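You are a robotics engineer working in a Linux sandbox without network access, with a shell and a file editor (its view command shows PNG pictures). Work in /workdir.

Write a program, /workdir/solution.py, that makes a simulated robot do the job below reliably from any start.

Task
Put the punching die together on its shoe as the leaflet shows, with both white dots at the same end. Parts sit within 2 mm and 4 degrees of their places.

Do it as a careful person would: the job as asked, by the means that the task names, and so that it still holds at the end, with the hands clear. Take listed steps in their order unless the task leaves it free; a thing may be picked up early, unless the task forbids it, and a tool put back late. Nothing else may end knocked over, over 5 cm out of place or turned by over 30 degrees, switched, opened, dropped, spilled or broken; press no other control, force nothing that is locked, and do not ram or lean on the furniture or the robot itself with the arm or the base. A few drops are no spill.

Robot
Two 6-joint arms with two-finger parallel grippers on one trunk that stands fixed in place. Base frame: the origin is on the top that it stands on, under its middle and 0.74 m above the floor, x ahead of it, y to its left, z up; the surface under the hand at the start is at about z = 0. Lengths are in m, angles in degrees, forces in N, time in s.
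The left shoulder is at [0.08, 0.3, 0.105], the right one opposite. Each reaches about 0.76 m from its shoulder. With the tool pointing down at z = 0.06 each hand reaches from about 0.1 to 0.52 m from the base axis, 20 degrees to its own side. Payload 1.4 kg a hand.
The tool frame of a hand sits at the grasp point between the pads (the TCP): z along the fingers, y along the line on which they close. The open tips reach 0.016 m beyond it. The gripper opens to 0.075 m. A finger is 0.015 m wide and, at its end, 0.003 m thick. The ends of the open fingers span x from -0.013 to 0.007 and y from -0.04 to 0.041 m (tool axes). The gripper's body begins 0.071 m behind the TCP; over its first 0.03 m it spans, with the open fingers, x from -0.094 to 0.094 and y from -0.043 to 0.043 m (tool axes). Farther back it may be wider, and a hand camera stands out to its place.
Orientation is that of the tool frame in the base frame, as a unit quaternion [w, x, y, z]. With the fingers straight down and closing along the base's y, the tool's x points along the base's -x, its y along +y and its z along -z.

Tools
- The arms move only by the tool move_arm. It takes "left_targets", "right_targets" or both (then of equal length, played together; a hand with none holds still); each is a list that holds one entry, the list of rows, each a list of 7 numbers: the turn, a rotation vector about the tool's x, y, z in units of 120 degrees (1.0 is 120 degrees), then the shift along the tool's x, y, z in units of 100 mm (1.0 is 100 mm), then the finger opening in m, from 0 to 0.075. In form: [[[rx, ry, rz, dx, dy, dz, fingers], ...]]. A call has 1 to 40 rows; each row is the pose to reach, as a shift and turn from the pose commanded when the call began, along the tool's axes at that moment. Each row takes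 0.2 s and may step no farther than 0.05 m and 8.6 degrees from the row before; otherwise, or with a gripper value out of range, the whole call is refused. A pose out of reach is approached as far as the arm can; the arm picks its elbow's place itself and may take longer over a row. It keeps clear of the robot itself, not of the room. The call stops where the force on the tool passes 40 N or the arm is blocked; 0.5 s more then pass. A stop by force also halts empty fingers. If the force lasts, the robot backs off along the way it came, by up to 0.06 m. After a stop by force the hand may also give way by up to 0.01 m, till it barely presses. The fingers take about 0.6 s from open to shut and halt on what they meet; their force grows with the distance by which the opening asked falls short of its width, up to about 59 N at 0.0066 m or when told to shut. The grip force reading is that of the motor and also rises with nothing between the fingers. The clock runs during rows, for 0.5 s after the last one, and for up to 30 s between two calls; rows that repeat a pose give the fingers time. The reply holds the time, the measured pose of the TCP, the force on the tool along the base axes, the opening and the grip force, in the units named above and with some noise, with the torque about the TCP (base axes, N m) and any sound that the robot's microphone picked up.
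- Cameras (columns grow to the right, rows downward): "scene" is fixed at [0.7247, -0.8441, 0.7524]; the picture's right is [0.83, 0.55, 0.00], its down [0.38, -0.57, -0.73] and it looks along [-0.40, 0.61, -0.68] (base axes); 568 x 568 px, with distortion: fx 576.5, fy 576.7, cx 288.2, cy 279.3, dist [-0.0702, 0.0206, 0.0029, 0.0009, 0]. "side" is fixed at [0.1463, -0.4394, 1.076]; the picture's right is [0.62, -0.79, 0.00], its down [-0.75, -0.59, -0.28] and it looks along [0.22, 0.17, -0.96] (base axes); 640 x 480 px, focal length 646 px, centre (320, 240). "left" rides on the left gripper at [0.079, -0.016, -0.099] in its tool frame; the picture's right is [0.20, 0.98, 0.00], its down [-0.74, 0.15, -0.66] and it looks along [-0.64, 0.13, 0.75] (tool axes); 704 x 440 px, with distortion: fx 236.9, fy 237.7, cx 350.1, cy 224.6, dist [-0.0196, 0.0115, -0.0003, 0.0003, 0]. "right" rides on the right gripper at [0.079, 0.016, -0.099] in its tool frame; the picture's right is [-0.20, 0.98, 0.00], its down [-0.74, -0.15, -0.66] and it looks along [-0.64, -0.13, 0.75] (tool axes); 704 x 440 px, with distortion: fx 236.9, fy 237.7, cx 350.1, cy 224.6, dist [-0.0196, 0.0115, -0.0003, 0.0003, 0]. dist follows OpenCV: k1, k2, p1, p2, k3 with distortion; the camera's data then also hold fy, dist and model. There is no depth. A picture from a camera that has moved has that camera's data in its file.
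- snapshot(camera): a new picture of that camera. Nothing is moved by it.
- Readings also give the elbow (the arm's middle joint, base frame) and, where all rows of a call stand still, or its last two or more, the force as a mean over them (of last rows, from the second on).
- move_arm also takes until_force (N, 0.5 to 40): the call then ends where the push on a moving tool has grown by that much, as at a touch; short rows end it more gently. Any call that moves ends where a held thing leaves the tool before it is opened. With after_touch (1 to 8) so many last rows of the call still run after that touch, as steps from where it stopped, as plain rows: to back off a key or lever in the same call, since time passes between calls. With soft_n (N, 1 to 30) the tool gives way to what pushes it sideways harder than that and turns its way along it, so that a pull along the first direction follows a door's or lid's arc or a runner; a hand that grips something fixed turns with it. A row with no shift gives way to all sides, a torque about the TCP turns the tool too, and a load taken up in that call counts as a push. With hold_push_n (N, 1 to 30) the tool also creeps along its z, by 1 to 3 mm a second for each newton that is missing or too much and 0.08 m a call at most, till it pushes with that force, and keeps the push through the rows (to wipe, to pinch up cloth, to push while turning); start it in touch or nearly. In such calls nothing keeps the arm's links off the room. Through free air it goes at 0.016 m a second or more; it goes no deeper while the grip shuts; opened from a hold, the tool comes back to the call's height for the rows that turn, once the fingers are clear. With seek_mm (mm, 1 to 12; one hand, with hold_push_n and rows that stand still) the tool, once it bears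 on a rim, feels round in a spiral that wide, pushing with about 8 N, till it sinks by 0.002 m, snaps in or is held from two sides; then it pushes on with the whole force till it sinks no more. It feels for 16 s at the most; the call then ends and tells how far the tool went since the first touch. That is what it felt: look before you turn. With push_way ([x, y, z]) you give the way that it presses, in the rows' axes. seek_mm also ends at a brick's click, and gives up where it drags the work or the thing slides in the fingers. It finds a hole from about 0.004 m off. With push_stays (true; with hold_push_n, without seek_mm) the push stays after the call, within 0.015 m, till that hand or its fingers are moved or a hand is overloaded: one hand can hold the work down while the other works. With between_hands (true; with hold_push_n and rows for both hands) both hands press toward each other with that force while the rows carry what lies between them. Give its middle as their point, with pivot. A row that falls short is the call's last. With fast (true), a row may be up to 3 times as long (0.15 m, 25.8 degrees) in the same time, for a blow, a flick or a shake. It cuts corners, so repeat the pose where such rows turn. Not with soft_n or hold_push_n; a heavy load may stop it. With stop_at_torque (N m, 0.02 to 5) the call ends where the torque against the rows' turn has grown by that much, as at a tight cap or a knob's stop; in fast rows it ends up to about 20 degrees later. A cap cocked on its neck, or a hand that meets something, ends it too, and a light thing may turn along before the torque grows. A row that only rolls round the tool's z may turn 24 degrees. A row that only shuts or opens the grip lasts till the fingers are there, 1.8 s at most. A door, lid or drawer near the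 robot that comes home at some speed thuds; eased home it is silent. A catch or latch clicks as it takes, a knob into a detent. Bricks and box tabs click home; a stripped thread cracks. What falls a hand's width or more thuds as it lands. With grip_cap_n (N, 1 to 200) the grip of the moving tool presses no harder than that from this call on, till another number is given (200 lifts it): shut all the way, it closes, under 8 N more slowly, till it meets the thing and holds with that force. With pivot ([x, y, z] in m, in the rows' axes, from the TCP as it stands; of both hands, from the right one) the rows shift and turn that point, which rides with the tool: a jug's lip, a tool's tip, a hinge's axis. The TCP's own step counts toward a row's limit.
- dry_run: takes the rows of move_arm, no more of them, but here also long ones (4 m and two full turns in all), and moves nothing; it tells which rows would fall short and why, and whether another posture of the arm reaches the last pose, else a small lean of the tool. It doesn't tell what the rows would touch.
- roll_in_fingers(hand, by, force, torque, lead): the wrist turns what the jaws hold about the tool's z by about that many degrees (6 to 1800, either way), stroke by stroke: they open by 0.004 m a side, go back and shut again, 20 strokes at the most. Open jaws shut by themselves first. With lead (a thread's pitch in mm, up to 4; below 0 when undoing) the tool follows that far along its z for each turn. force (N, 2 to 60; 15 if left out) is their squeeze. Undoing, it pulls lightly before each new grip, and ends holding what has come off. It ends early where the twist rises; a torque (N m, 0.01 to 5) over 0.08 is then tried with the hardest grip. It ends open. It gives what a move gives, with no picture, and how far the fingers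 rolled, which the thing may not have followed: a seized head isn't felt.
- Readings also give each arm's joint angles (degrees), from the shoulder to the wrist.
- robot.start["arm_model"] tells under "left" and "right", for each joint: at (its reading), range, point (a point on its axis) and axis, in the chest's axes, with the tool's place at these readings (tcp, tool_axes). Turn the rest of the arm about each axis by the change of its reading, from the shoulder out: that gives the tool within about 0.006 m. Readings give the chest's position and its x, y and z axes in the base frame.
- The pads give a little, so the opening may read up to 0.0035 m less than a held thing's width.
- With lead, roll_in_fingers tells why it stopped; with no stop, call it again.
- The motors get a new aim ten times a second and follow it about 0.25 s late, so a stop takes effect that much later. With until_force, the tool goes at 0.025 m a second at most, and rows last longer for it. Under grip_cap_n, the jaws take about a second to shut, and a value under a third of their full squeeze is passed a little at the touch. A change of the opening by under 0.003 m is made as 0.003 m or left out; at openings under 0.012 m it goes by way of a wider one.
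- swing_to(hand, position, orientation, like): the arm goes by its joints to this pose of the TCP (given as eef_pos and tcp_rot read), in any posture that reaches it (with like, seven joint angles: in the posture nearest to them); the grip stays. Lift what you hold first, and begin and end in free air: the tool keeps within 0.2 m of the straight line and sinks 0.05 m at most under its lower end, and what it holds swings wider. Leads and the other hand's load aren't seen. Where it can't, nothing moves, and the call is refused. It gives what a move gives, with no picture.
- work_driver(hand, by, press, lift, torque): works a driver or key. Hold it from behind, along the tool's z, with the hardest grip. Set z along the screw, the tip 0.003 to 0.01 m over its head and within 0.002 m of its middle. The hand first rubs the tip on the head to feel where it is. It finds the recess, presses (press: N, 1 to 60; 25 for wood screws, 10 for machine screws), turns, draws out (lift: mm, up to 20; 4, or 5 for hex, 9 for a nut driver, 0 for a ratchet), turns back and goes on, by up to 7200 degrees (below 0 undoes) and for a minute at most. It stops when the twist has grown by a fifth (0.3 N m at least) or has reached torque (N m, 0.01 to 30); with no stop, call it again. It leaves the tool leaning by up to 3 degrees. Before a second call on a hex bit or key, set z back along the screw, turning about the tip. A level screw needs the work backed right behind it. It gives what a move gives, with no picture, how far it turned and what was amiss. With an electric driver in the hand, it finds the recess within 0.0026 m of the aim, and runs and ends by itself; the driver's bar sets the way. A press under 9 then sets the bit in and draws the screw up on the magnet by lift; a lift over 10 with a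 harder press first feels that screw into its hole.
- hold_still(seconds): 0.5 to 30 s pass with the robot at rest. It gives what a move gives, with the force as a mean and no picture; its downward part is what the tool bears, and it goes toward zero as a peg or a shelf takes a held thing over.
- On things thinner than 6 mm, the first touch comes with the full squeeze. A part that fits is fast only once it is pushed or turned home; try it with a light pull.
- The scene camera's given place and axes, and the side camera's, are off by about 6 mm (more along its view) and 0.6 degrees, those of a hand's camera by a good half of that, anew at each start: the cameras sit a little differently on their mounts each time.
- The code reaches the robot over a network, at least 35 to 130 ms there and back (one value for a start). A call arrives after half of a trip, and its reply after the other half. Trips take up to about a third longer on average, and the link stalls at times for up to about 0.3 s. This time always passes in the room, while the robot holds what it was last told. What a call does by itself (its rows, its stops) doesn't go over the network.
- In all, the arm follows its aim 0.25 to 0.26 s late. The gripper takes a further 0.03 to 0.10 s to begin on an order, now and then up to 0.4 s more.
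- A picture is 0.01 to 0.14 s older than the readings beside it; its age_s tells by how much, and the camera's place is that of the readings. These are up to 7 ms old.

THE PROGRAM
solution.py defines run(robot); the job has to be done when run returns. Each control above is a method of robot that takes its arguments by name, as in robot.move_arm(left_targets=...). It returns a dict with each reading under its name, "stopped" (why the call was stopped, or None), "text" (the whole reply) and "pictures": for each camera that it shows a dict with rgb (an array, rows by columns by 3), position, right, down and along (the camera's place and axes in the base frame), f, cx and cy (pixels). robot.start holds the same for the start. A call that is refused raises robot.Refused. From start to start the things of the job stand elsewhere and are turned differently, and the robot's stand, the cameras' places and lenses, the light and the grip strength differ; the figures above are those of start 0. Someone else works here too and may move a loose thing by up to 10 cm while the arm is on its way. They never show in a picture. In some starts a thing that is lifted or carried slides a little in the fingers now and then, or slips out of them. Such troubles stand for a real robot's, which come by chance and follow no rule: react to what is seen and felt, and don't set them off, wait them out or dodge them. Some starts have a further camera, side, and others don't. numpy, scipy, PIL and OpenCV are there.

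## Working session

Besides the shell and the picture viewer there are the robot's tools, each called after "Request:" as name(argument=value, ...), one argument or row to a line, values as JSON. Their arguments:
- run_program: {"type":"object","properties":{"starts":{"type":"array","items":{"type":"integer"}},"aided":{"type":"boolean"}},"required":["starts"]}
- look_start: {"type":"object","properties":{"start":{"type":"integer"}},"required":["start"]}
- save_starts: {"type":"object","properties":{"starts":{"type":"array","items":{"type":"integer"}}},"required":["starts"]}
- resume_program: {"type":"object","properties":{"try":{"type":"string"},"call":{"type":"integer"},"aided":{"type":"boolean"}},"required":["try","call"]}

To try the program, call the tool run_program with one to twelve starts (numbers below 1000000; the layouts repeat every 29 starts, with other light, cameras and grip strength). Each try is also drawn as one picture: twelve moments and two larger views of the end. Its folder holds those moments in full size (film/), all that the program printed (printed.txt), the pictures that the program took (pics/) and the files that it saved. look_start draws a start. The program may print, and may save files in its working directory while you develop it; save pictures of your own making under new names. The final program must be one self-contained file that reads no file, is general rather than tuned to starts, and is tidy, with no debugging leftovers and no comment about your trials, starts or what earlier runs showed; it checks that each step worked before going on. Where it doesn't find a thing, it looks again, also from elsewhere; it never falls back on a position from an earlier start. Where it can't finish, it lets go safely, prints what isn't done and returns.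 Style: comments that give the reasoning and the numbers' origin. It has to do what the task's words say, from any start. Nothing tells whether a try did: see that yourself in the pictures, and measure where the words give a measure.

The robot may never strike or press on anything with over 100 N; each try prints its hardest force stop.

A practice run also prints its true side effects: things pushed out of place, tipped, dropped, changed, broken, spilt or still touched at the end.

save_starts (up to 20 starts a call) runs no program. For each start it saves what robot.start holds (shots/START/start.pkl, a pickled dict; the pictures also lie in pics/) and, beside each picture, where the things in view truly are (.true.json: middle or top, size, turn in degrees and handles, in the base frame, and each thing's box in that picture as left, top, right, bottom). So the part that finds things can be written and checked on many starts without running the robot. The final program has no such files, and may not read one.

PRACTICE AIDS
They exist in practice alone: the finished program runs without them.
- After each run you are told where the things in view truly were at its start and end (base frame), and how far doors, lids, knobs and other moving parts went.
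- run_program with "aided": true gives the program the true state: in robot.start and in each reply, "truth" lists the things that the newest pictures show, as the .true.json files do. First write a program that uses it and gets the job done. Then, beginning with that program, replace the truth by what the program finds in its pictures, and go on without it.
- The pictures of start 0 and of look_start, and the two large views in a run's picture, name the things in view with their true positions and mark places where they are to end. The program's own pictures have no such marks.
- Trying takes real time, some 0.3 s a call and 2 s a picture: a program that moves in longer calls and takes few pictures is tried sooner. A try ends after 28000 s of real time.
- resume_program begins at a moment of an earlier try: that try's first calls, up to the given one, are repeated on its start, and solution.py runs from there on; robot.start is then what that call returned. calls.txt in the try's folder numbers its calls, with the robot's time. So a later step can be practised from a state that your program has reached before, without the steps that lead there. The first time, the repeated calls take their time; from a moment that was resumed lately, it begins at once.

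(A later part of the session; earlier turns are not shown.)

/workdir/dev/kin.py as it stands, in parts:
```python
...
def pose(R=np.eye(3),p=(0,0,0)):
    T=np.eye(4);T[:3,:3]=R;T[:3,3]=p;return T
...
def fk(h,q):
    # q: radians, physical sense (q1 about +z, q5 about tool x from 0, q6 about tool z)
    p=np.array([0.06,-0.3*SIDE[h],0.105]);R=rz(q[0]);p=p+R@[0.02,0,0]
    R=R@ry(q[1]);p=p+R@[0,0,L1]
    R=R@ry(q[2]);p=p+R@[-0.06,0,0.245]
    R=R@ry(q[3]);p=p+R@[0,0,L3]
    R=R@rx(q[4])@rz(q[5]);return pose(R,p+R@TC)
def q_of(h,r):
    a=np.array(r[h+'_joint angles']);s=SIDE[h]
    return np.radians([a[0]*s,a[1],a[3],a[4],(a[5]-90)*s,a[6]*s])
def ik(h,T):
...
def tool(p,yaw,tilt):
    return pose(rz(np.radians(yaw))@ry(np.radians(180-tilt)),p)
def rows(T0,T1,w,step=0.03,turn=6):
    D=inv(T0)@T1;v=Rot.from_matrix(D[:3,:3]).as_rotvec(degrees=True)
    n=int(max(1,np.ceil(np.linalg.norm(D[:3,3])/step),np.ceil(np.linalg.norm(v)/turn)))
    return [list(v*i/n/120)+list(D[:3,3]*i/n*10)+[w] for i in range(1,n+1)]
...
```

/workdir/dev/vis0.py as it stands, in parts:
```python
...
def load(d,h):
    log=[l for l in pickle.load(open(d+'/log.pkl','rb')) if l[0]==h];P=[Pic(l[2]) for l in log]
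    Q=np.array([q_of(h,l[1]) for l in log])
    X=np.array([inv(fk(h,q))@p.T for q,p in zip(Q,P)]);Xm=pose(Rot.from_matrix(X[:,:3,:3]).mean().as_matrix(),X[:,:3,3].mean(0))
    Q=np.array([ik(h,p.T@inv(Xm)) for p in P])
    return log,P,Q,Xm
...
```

View /workdir/v/a.png

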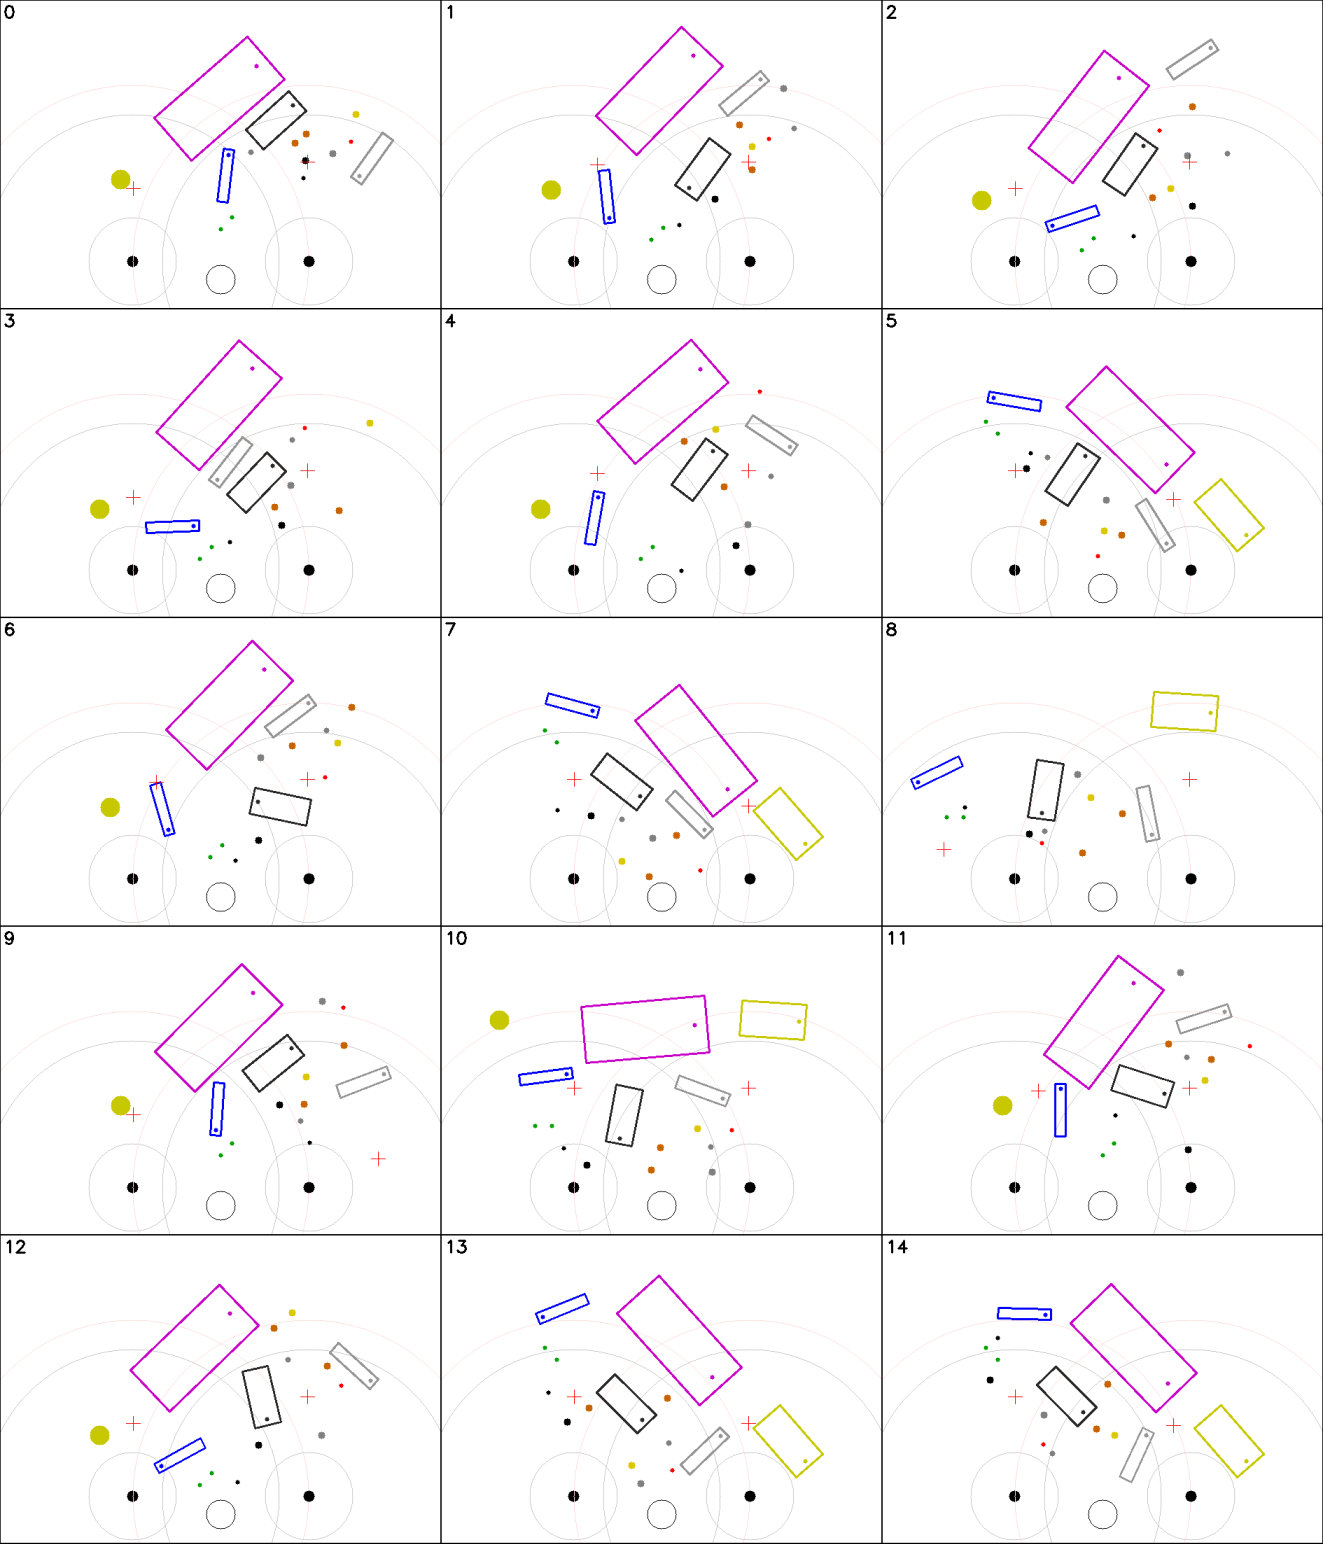

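View /workdir/v/b.png

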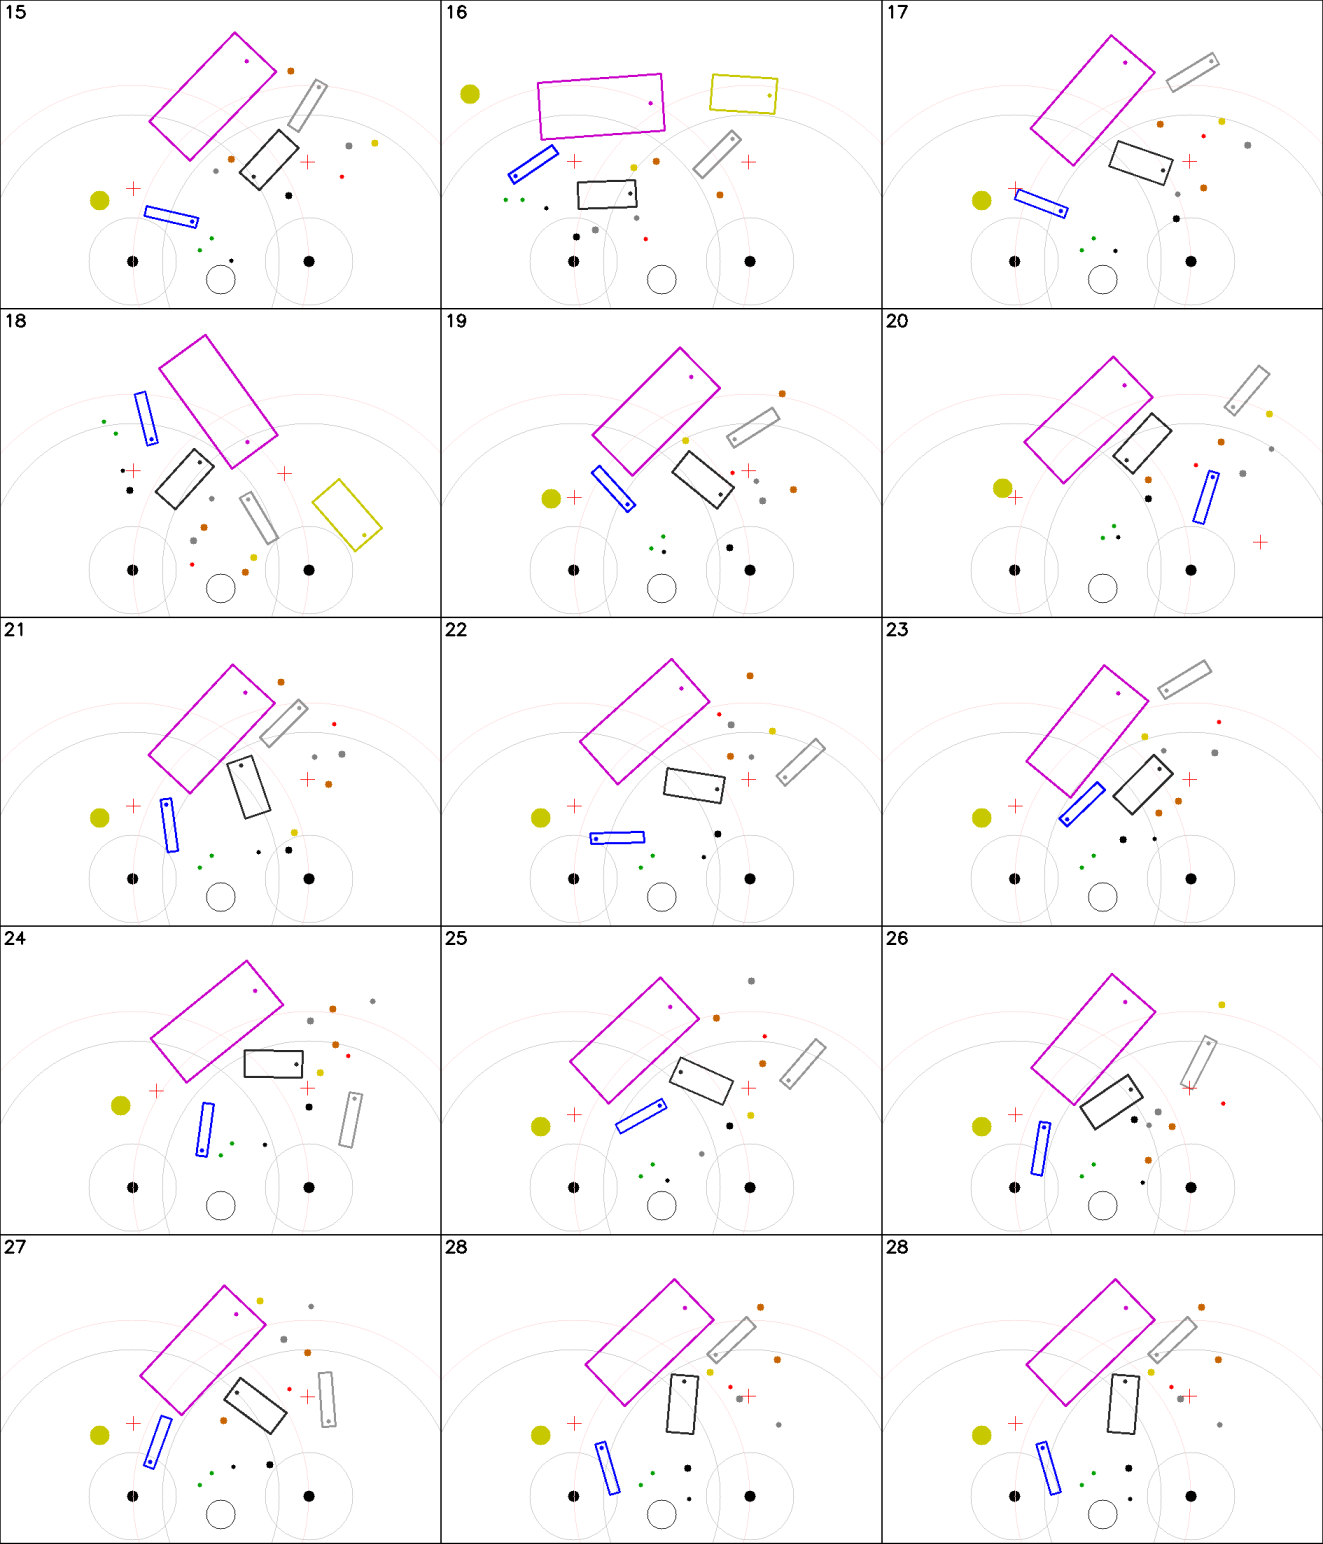

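```bash
cd /workdir; cat > solution.py <<'E'
import sys; sys.path.insert(0,'/workdir/dev')
from kin import *
np.set_printoptions(precision=1,suppress=True,linewidth=200)
def run(robot):
    h='right';m=robot.start['arm_model'][h]
    S={'c':pose(Rot.from_matrix(np.array(m['tool_axes']).T).as_matrix(),np.array(m['tcp'])+[0,0,.105])}
    def go(T,w=0.,extra=2,tag='',step=.03,**k):
        rr=rows(S['c'],T,w,step);rr+=[rr[-1]]*extra
        r=robot.move_arm(right_targets=[rr],**k);S['c']=T
        q=q_of(h,r);P=fk(h,q)
        print(tag,'c',T[:3,3]*1e3,'e',(P[:3,3]-T[:3,3])*1e3,'dq',np.degrees(q-ik(h,T)),'F',r.get('right_mean force',r['right_wrist_force']),r['stopped'] or '')
        return r
    for p,yaw,t in (([.28,-.58],-52,10),([.40,-.72],-51,30)):
        go(tool([.3,-.5,.15],yaw,t));go(tool(p+[.15],yaw,t))
        for z in (.03,.022,.016,.012,.008,.002,-.006,.008,.03): go(tool(p+[z],yaw,t))
        r=go(tool(p+[-.01],yaw,t),extra=0,tag='until',step=.004,until_force=5);print(r['text'][:420])
        r=robot.move_arm(right_targets=[[[0,0,0,0,0,0,0.]]*3]);print(fk(h,q_of(h,r))[:3,3]*1e3,r['right_mean force'])
        r=robot.move_arm(right_targets=[[[0,0,0,0,0,-.3,0.]]*3]);P=fk(h,q_of(h,r));print(P[:3,3]*1e3,np.degrees(q_of(h,r)-ik(h,tool(P[:3,3],yaw,t))))
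        S['c']=P;go(tool(p+[.15],yaw,t))
E
```

```text
(no output)
```

Request:
run_program(
  starts=[1],
)

```text
start 1: the program crashed; ended at 27 s after 17 calls; force stops 1, the hardest at 41 N; side effects: none; picture: runs/008_start1/film.png
truly, at the start (base frame, m): die shoe middle [0.373, -0.141, 0.012], turned 144.0 degrees; guide pillar middle [0.134, 0.035, 0.06], turned -45.0 degrees; spacer collar middle [0.372, -0.309, 0.007], turned 136.0 degrees; guide pillar middle [0.175, -0.005, 0.06], turned -45.0 degrees; spacer collar middle [0.524, -0.266, 0.007], turned -144.0 degrees; small die button middle [0.512, -0.452, 0.014], turned 179.0 degrees; red die spring middle [0.477, -0.366, 0.014], turned -165.0 degrees; small punch middle [0.185, -0.061, 0.023], turned -157.0 degrees; large die button middle [0.648, -0.416, 0.014], turned -46.0 degrees; yellow die spring middle [0.451, -0.308, 0.014], turned 119.0 degrees; large punch middle [0.273, -0.182, 0.023], turned 45.0 degrees; stripper plate middle [0.281, 0.185, 0.006], turned -174.0 degrees; top plate middle [0.633, -0.281, 0.023], turned -50.0 degrees; spotting blue tin middle [0.304, 0.375, 0.03], turned -45.0 degrees; leaflet middle [0.641, 0.008, 0.133], turned -44.0 degrees
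truly, at the end (base frame, m): die shoe middle [0.373, -0.141, 0.012], turned 144.0 degrees; guide pillar middle [0.134, 0.035, 0.06], turned -45.0 degrees; spacer collar middle [0.372, -0.309, 0.007], turned 136.0 degrees; guide pillar middle [0.175, -0.005, 0.06], turned -45.0 degrees; spacer collar middle [0.524, -0.266, 0.007], turned -144.0 degrees; small die button middle [0.512, -0.452, 0.014], turned 179.0 degrees; red die spring middle [0.477, -0.366, 0.014], turned -165.0 degrees; small punch middle [0.185, -0.061, 0.023], turned -157.0 degrees; large die button middle [0.648, -0.416, 0.014], turned -46.0 degrees; yellow die spring middle [0.451, -0.308, 0.014], turned 119.0 degrees; large punch middle [0.273, -0.182, 0.023], turned 45.0 degrees; stripper plate middle [0.281, 0.185, 0.006], turned -174.0 degrees; top plate middle [0.633, -0.281, 0.023], turned -50.0 degrees; spotting blue tin middle [0.304, 0.375, 0.03], turned -45.0 degrees; leaflet middle [0.641, 0.008, 0.133], turned -44.0 degrees
4] 
 c [ 280. -580.   12.] e [-2.4  1.4  5.4] dq [ 0.  -0.4 -0.7  1.7  0.5  0.1] F [1.38, -3.2, 14.06] 
 c [ 280. -580.    8.] e [-2.7  1.7  8.3] dq [ 0.  -0.8 -0.8  2.2  0.5  0.1] F [0.97, -2.41, 20.58] 
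 c [ 280. -580.    2.] e [-3.3  3.5 12. ] dq [ 0.1 -1.4 -0.9  2.9  0.5  0.1] F [-1.3, -0.55, 27.64] 
 c [ 280. -580.   -6.] e [-3.1  1.2 22.9] dq [ 0.  -2.9 -1.5  4.   0.7 -0. ] F [0.49, -1.93, 37.41] stopped in row 3 (right hand): the force on the tool passed its limit at 41 N (the readings are from after the stop); the commanded pose is now the measured one
 c [ 280. -580.    8.] e [-4.5  3.  15.8] dq [ 0.  -1.8 -1.2  3.6  0.7 -0. ] F [-1.83, 2.23, -1.8] 
 c [ 280. -580.   30.] e [-4.5  4.9 13.7] dq [ 0.2 -1.5 -1.1  3.4  0.7 -0. ] F [0.24, -1.36, -3.02] 
until c [ 280. -580.  -10.] e [-6.7  5.8 28.9] dq [ 0.  -3.4 -2.2  6.5  0.7 -0. ] F [0.5, -1.3, 3.0] stopped in row 10 (right hand): the force on the tool changed by as much as was asked; the commanded pose now lies on the row's line, as far along as the tool got
time_s: 18.4
left_eef_pos: [0.3894, 0.2187, 0.1303]
left_tcp_rot: [0.003, 0.004, 1.0, -0.006]
left_wrist_force: [-0.2, 0.0, 0.2]
left_ft_torque: [0.02, 0.01, -0.03]
left_width: 0.0751
left_gripper_force: 0.1
left_joint angles: [12.1, 24.4, 0.0, 73.5, 81.5, 89.4, 11.7]
left_elbow: [0.1859, 0.2731, 0.3449]
right_eef_pos: [0.2729, -0.5739, 0.0185]
right_tcp_rot: [0.068, 0.437, 0.896, -0.04]
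right_wrist_force: [0.5, -1.3
[ 273.7 -574.7   19.1] [-2.35, 2.95, 0.59]
[ 272.  -572.6   45.9] [ 0.3  0.8 -1.1  1.2  0.7  0.2]
 c [ 280. -580.  150.] e [-1.   0.2  1.5] dq [ 0.  -0.7  0.7 -0.5  0.4  0.2] F [-3.33, 4.71, -2.58] 
 c [ 300. -500.  150.] e [-1.1  2.5 -0.7] dq [-0.1  0.1 -0.1  0.7 -0.7 -0.5] F [2.38, -1.89, 1.88] 
Traceback (most recent call last):
  File "solution.py", line 14, in run
    go(tool([.3,-.5,.15],yaw,t));go(tool(p+[.15],yaw,t))
                                 ~~^^^^^^^^^^^^^^^^^^^^^
  File "solution.py", line 11, in go
    print(tag,'c',T[:3,3]*1e3,'e',(P[:3,3]-T[:3,3])*1e3,'dq',np.degrees(q-ik(h,T)),'F',r.get('right_mean force',r['right_wrist_force']),r['stopped'] or '')
                                                                        ~^~~~~~~~
TypeError: unsupported operand type(s) for -: 'float' and 'NoneType'
```

```bash
cd /workdir; head -8 runs/008_start1/printed.txt
```

```text
 c [ 300. -500.  150.] e [-1.   1.4 -2.5] dq [ 0.   0.3  0.2  0.3 -0.2 -0.5] F [0.08, -0.47, -2.17] 
 c [ 280. -580.  150.] e [-0.7 -0.5 -0.5] dq [ 0.  -0.5  0.9 -0.8  0.5  0.3] F [-3.73, 4.42, -3.46] 
 c [ 280. -580.   30.] e [-1.9  0.8  3.4] dq [ 0.  -0.4 -0.2  0.8  0.5  0.1] F [-1.17, 0.24, 2.01] 
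 c [ 280. -580.   22.] e [-1.6  0.3  2.6] dq [ 0.  -0.3 -0.3  0.7  0.5  0.1] F [-0.91, 0.42, 2.68] 
 c [ 280. -580.   16.] e [-1.9  0.8  2.2] dq [ 0.  -0.1 -0.4  1.   0.5  0.1] F [-0.07, -1.04, 4.44] 
 c [ 280. -580.   12.] e [-2.4  1.4  5.4] dq [ 0.  -0.4 -0.7  1.7  0.5  0.1] F [1.38, -3.2, 14.06] 
 c [ 280. -580.    8.] e [-2.7  1.7  8.3] dq [ 0.  -0.8 -0.8  2.2  0.5  0.1] F [0.97, -2.41, 20.58] 
 c [ 280. -580.    2.] e [-3.3  3.5 12. ] dq [ 0.1 -1.4 -0.9  2.9  0.5  0.1] F [-1.3, -0.55, 27.64] 
```

```bash
cd /workdir
cd dev; cat > o1.py <<'E'
from vis0 import *
log,P,Q,Xm=load('../runs/007_start58','right');T,Tf,x=pickle.load(open('../runs/007_start58/cal.pkl','rb'))
print(len(P),len(T))
for p,t in zip(P,Tf): p.T=t
cv2.imwrite('../v/a.png',np.vstack([np.hstack([P[0].rgb,P[1].rgb]),np.hstack([P[12].rgb,P[22].rgb])])[...,::-1])
E
python3 o1.py
```

```text
21 21Traceback (most recent call last):
  File "/workdir/dev/o1.py", line 5, in <module>
    cv2.imwrite('../v/a.png',np.vstack([np.hstack([P[0].rgb,P[1].rgb]),np.hstack([P[12].rgb,P[22].rgb])])[...,::-1])
                                                                                            ~^^^^
IndexError: list index out of range
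```

View /workdir/v/a.png

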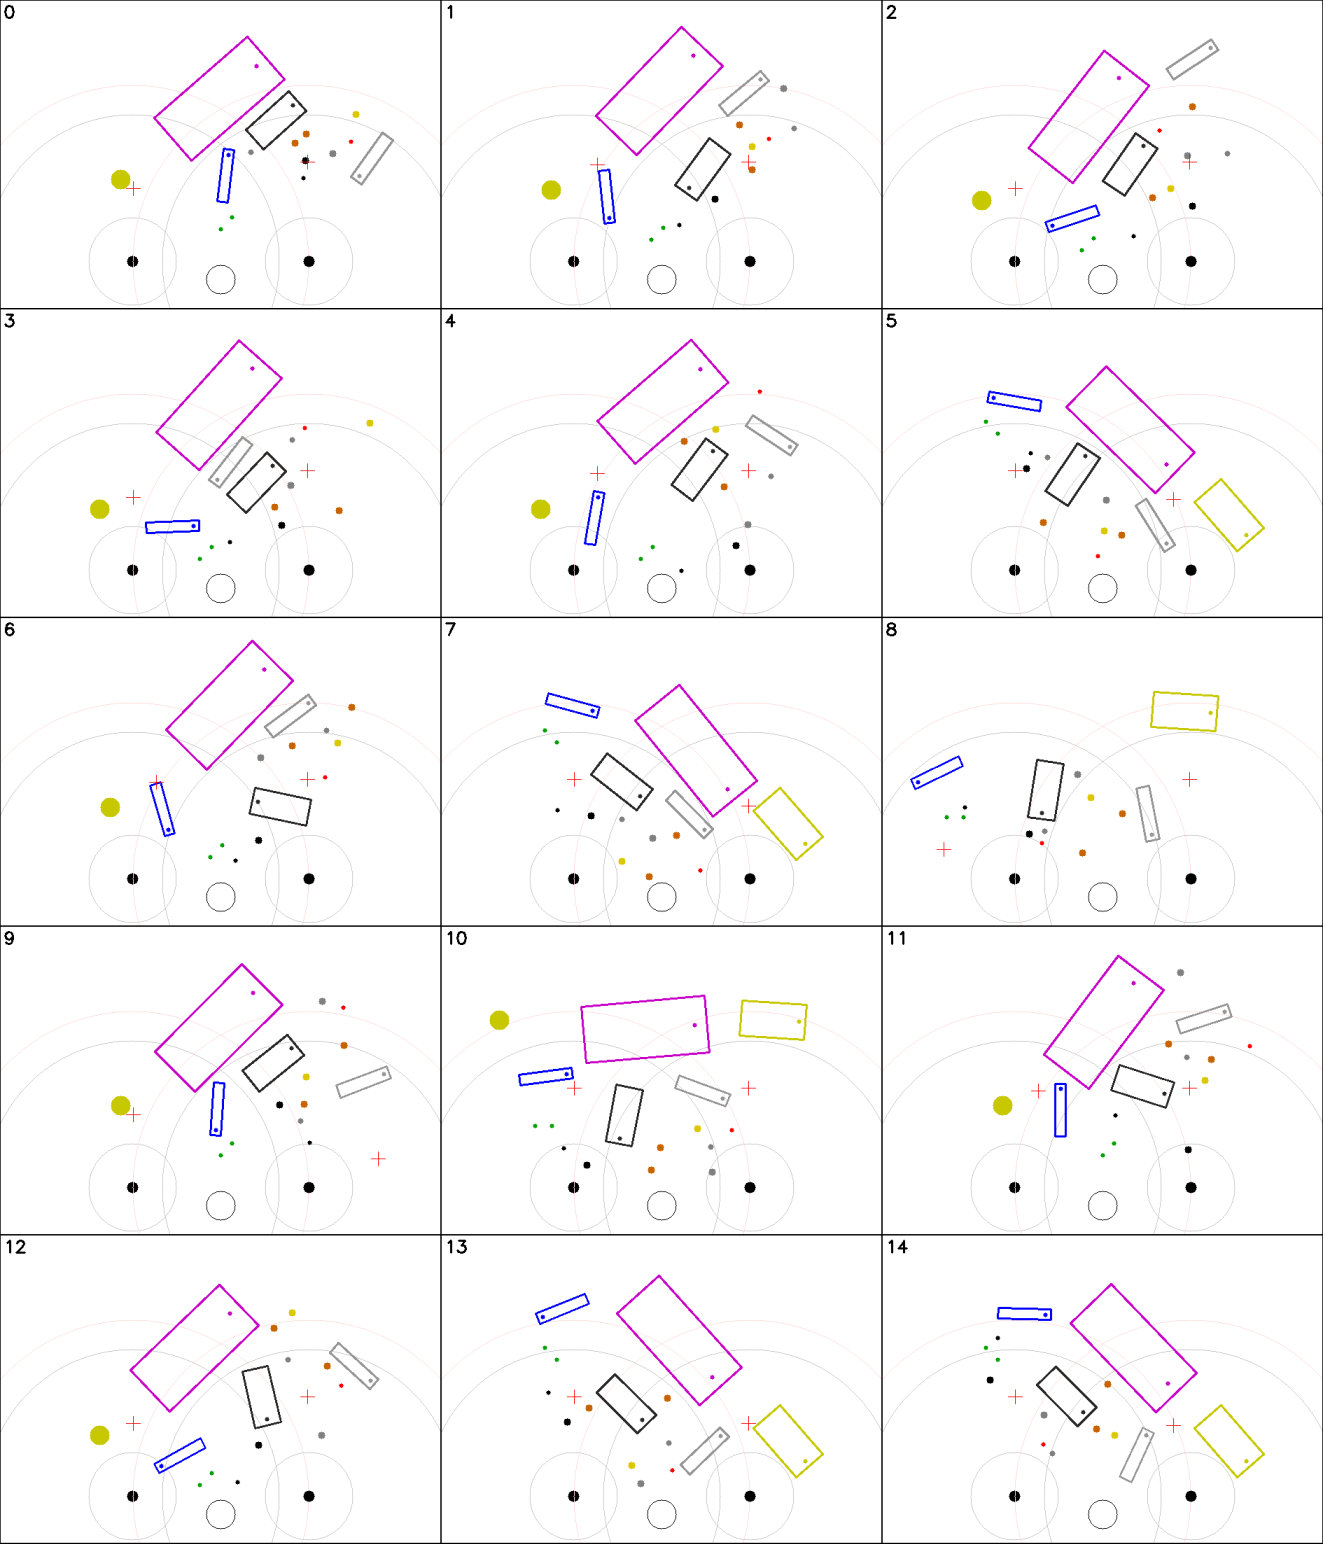

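```bash
cd /workdir/dev; sed -i 's/P\[22\]/P[20]/' o1.py; rm ../v/a.png; python3 o1.py
```

```text
21 21
```

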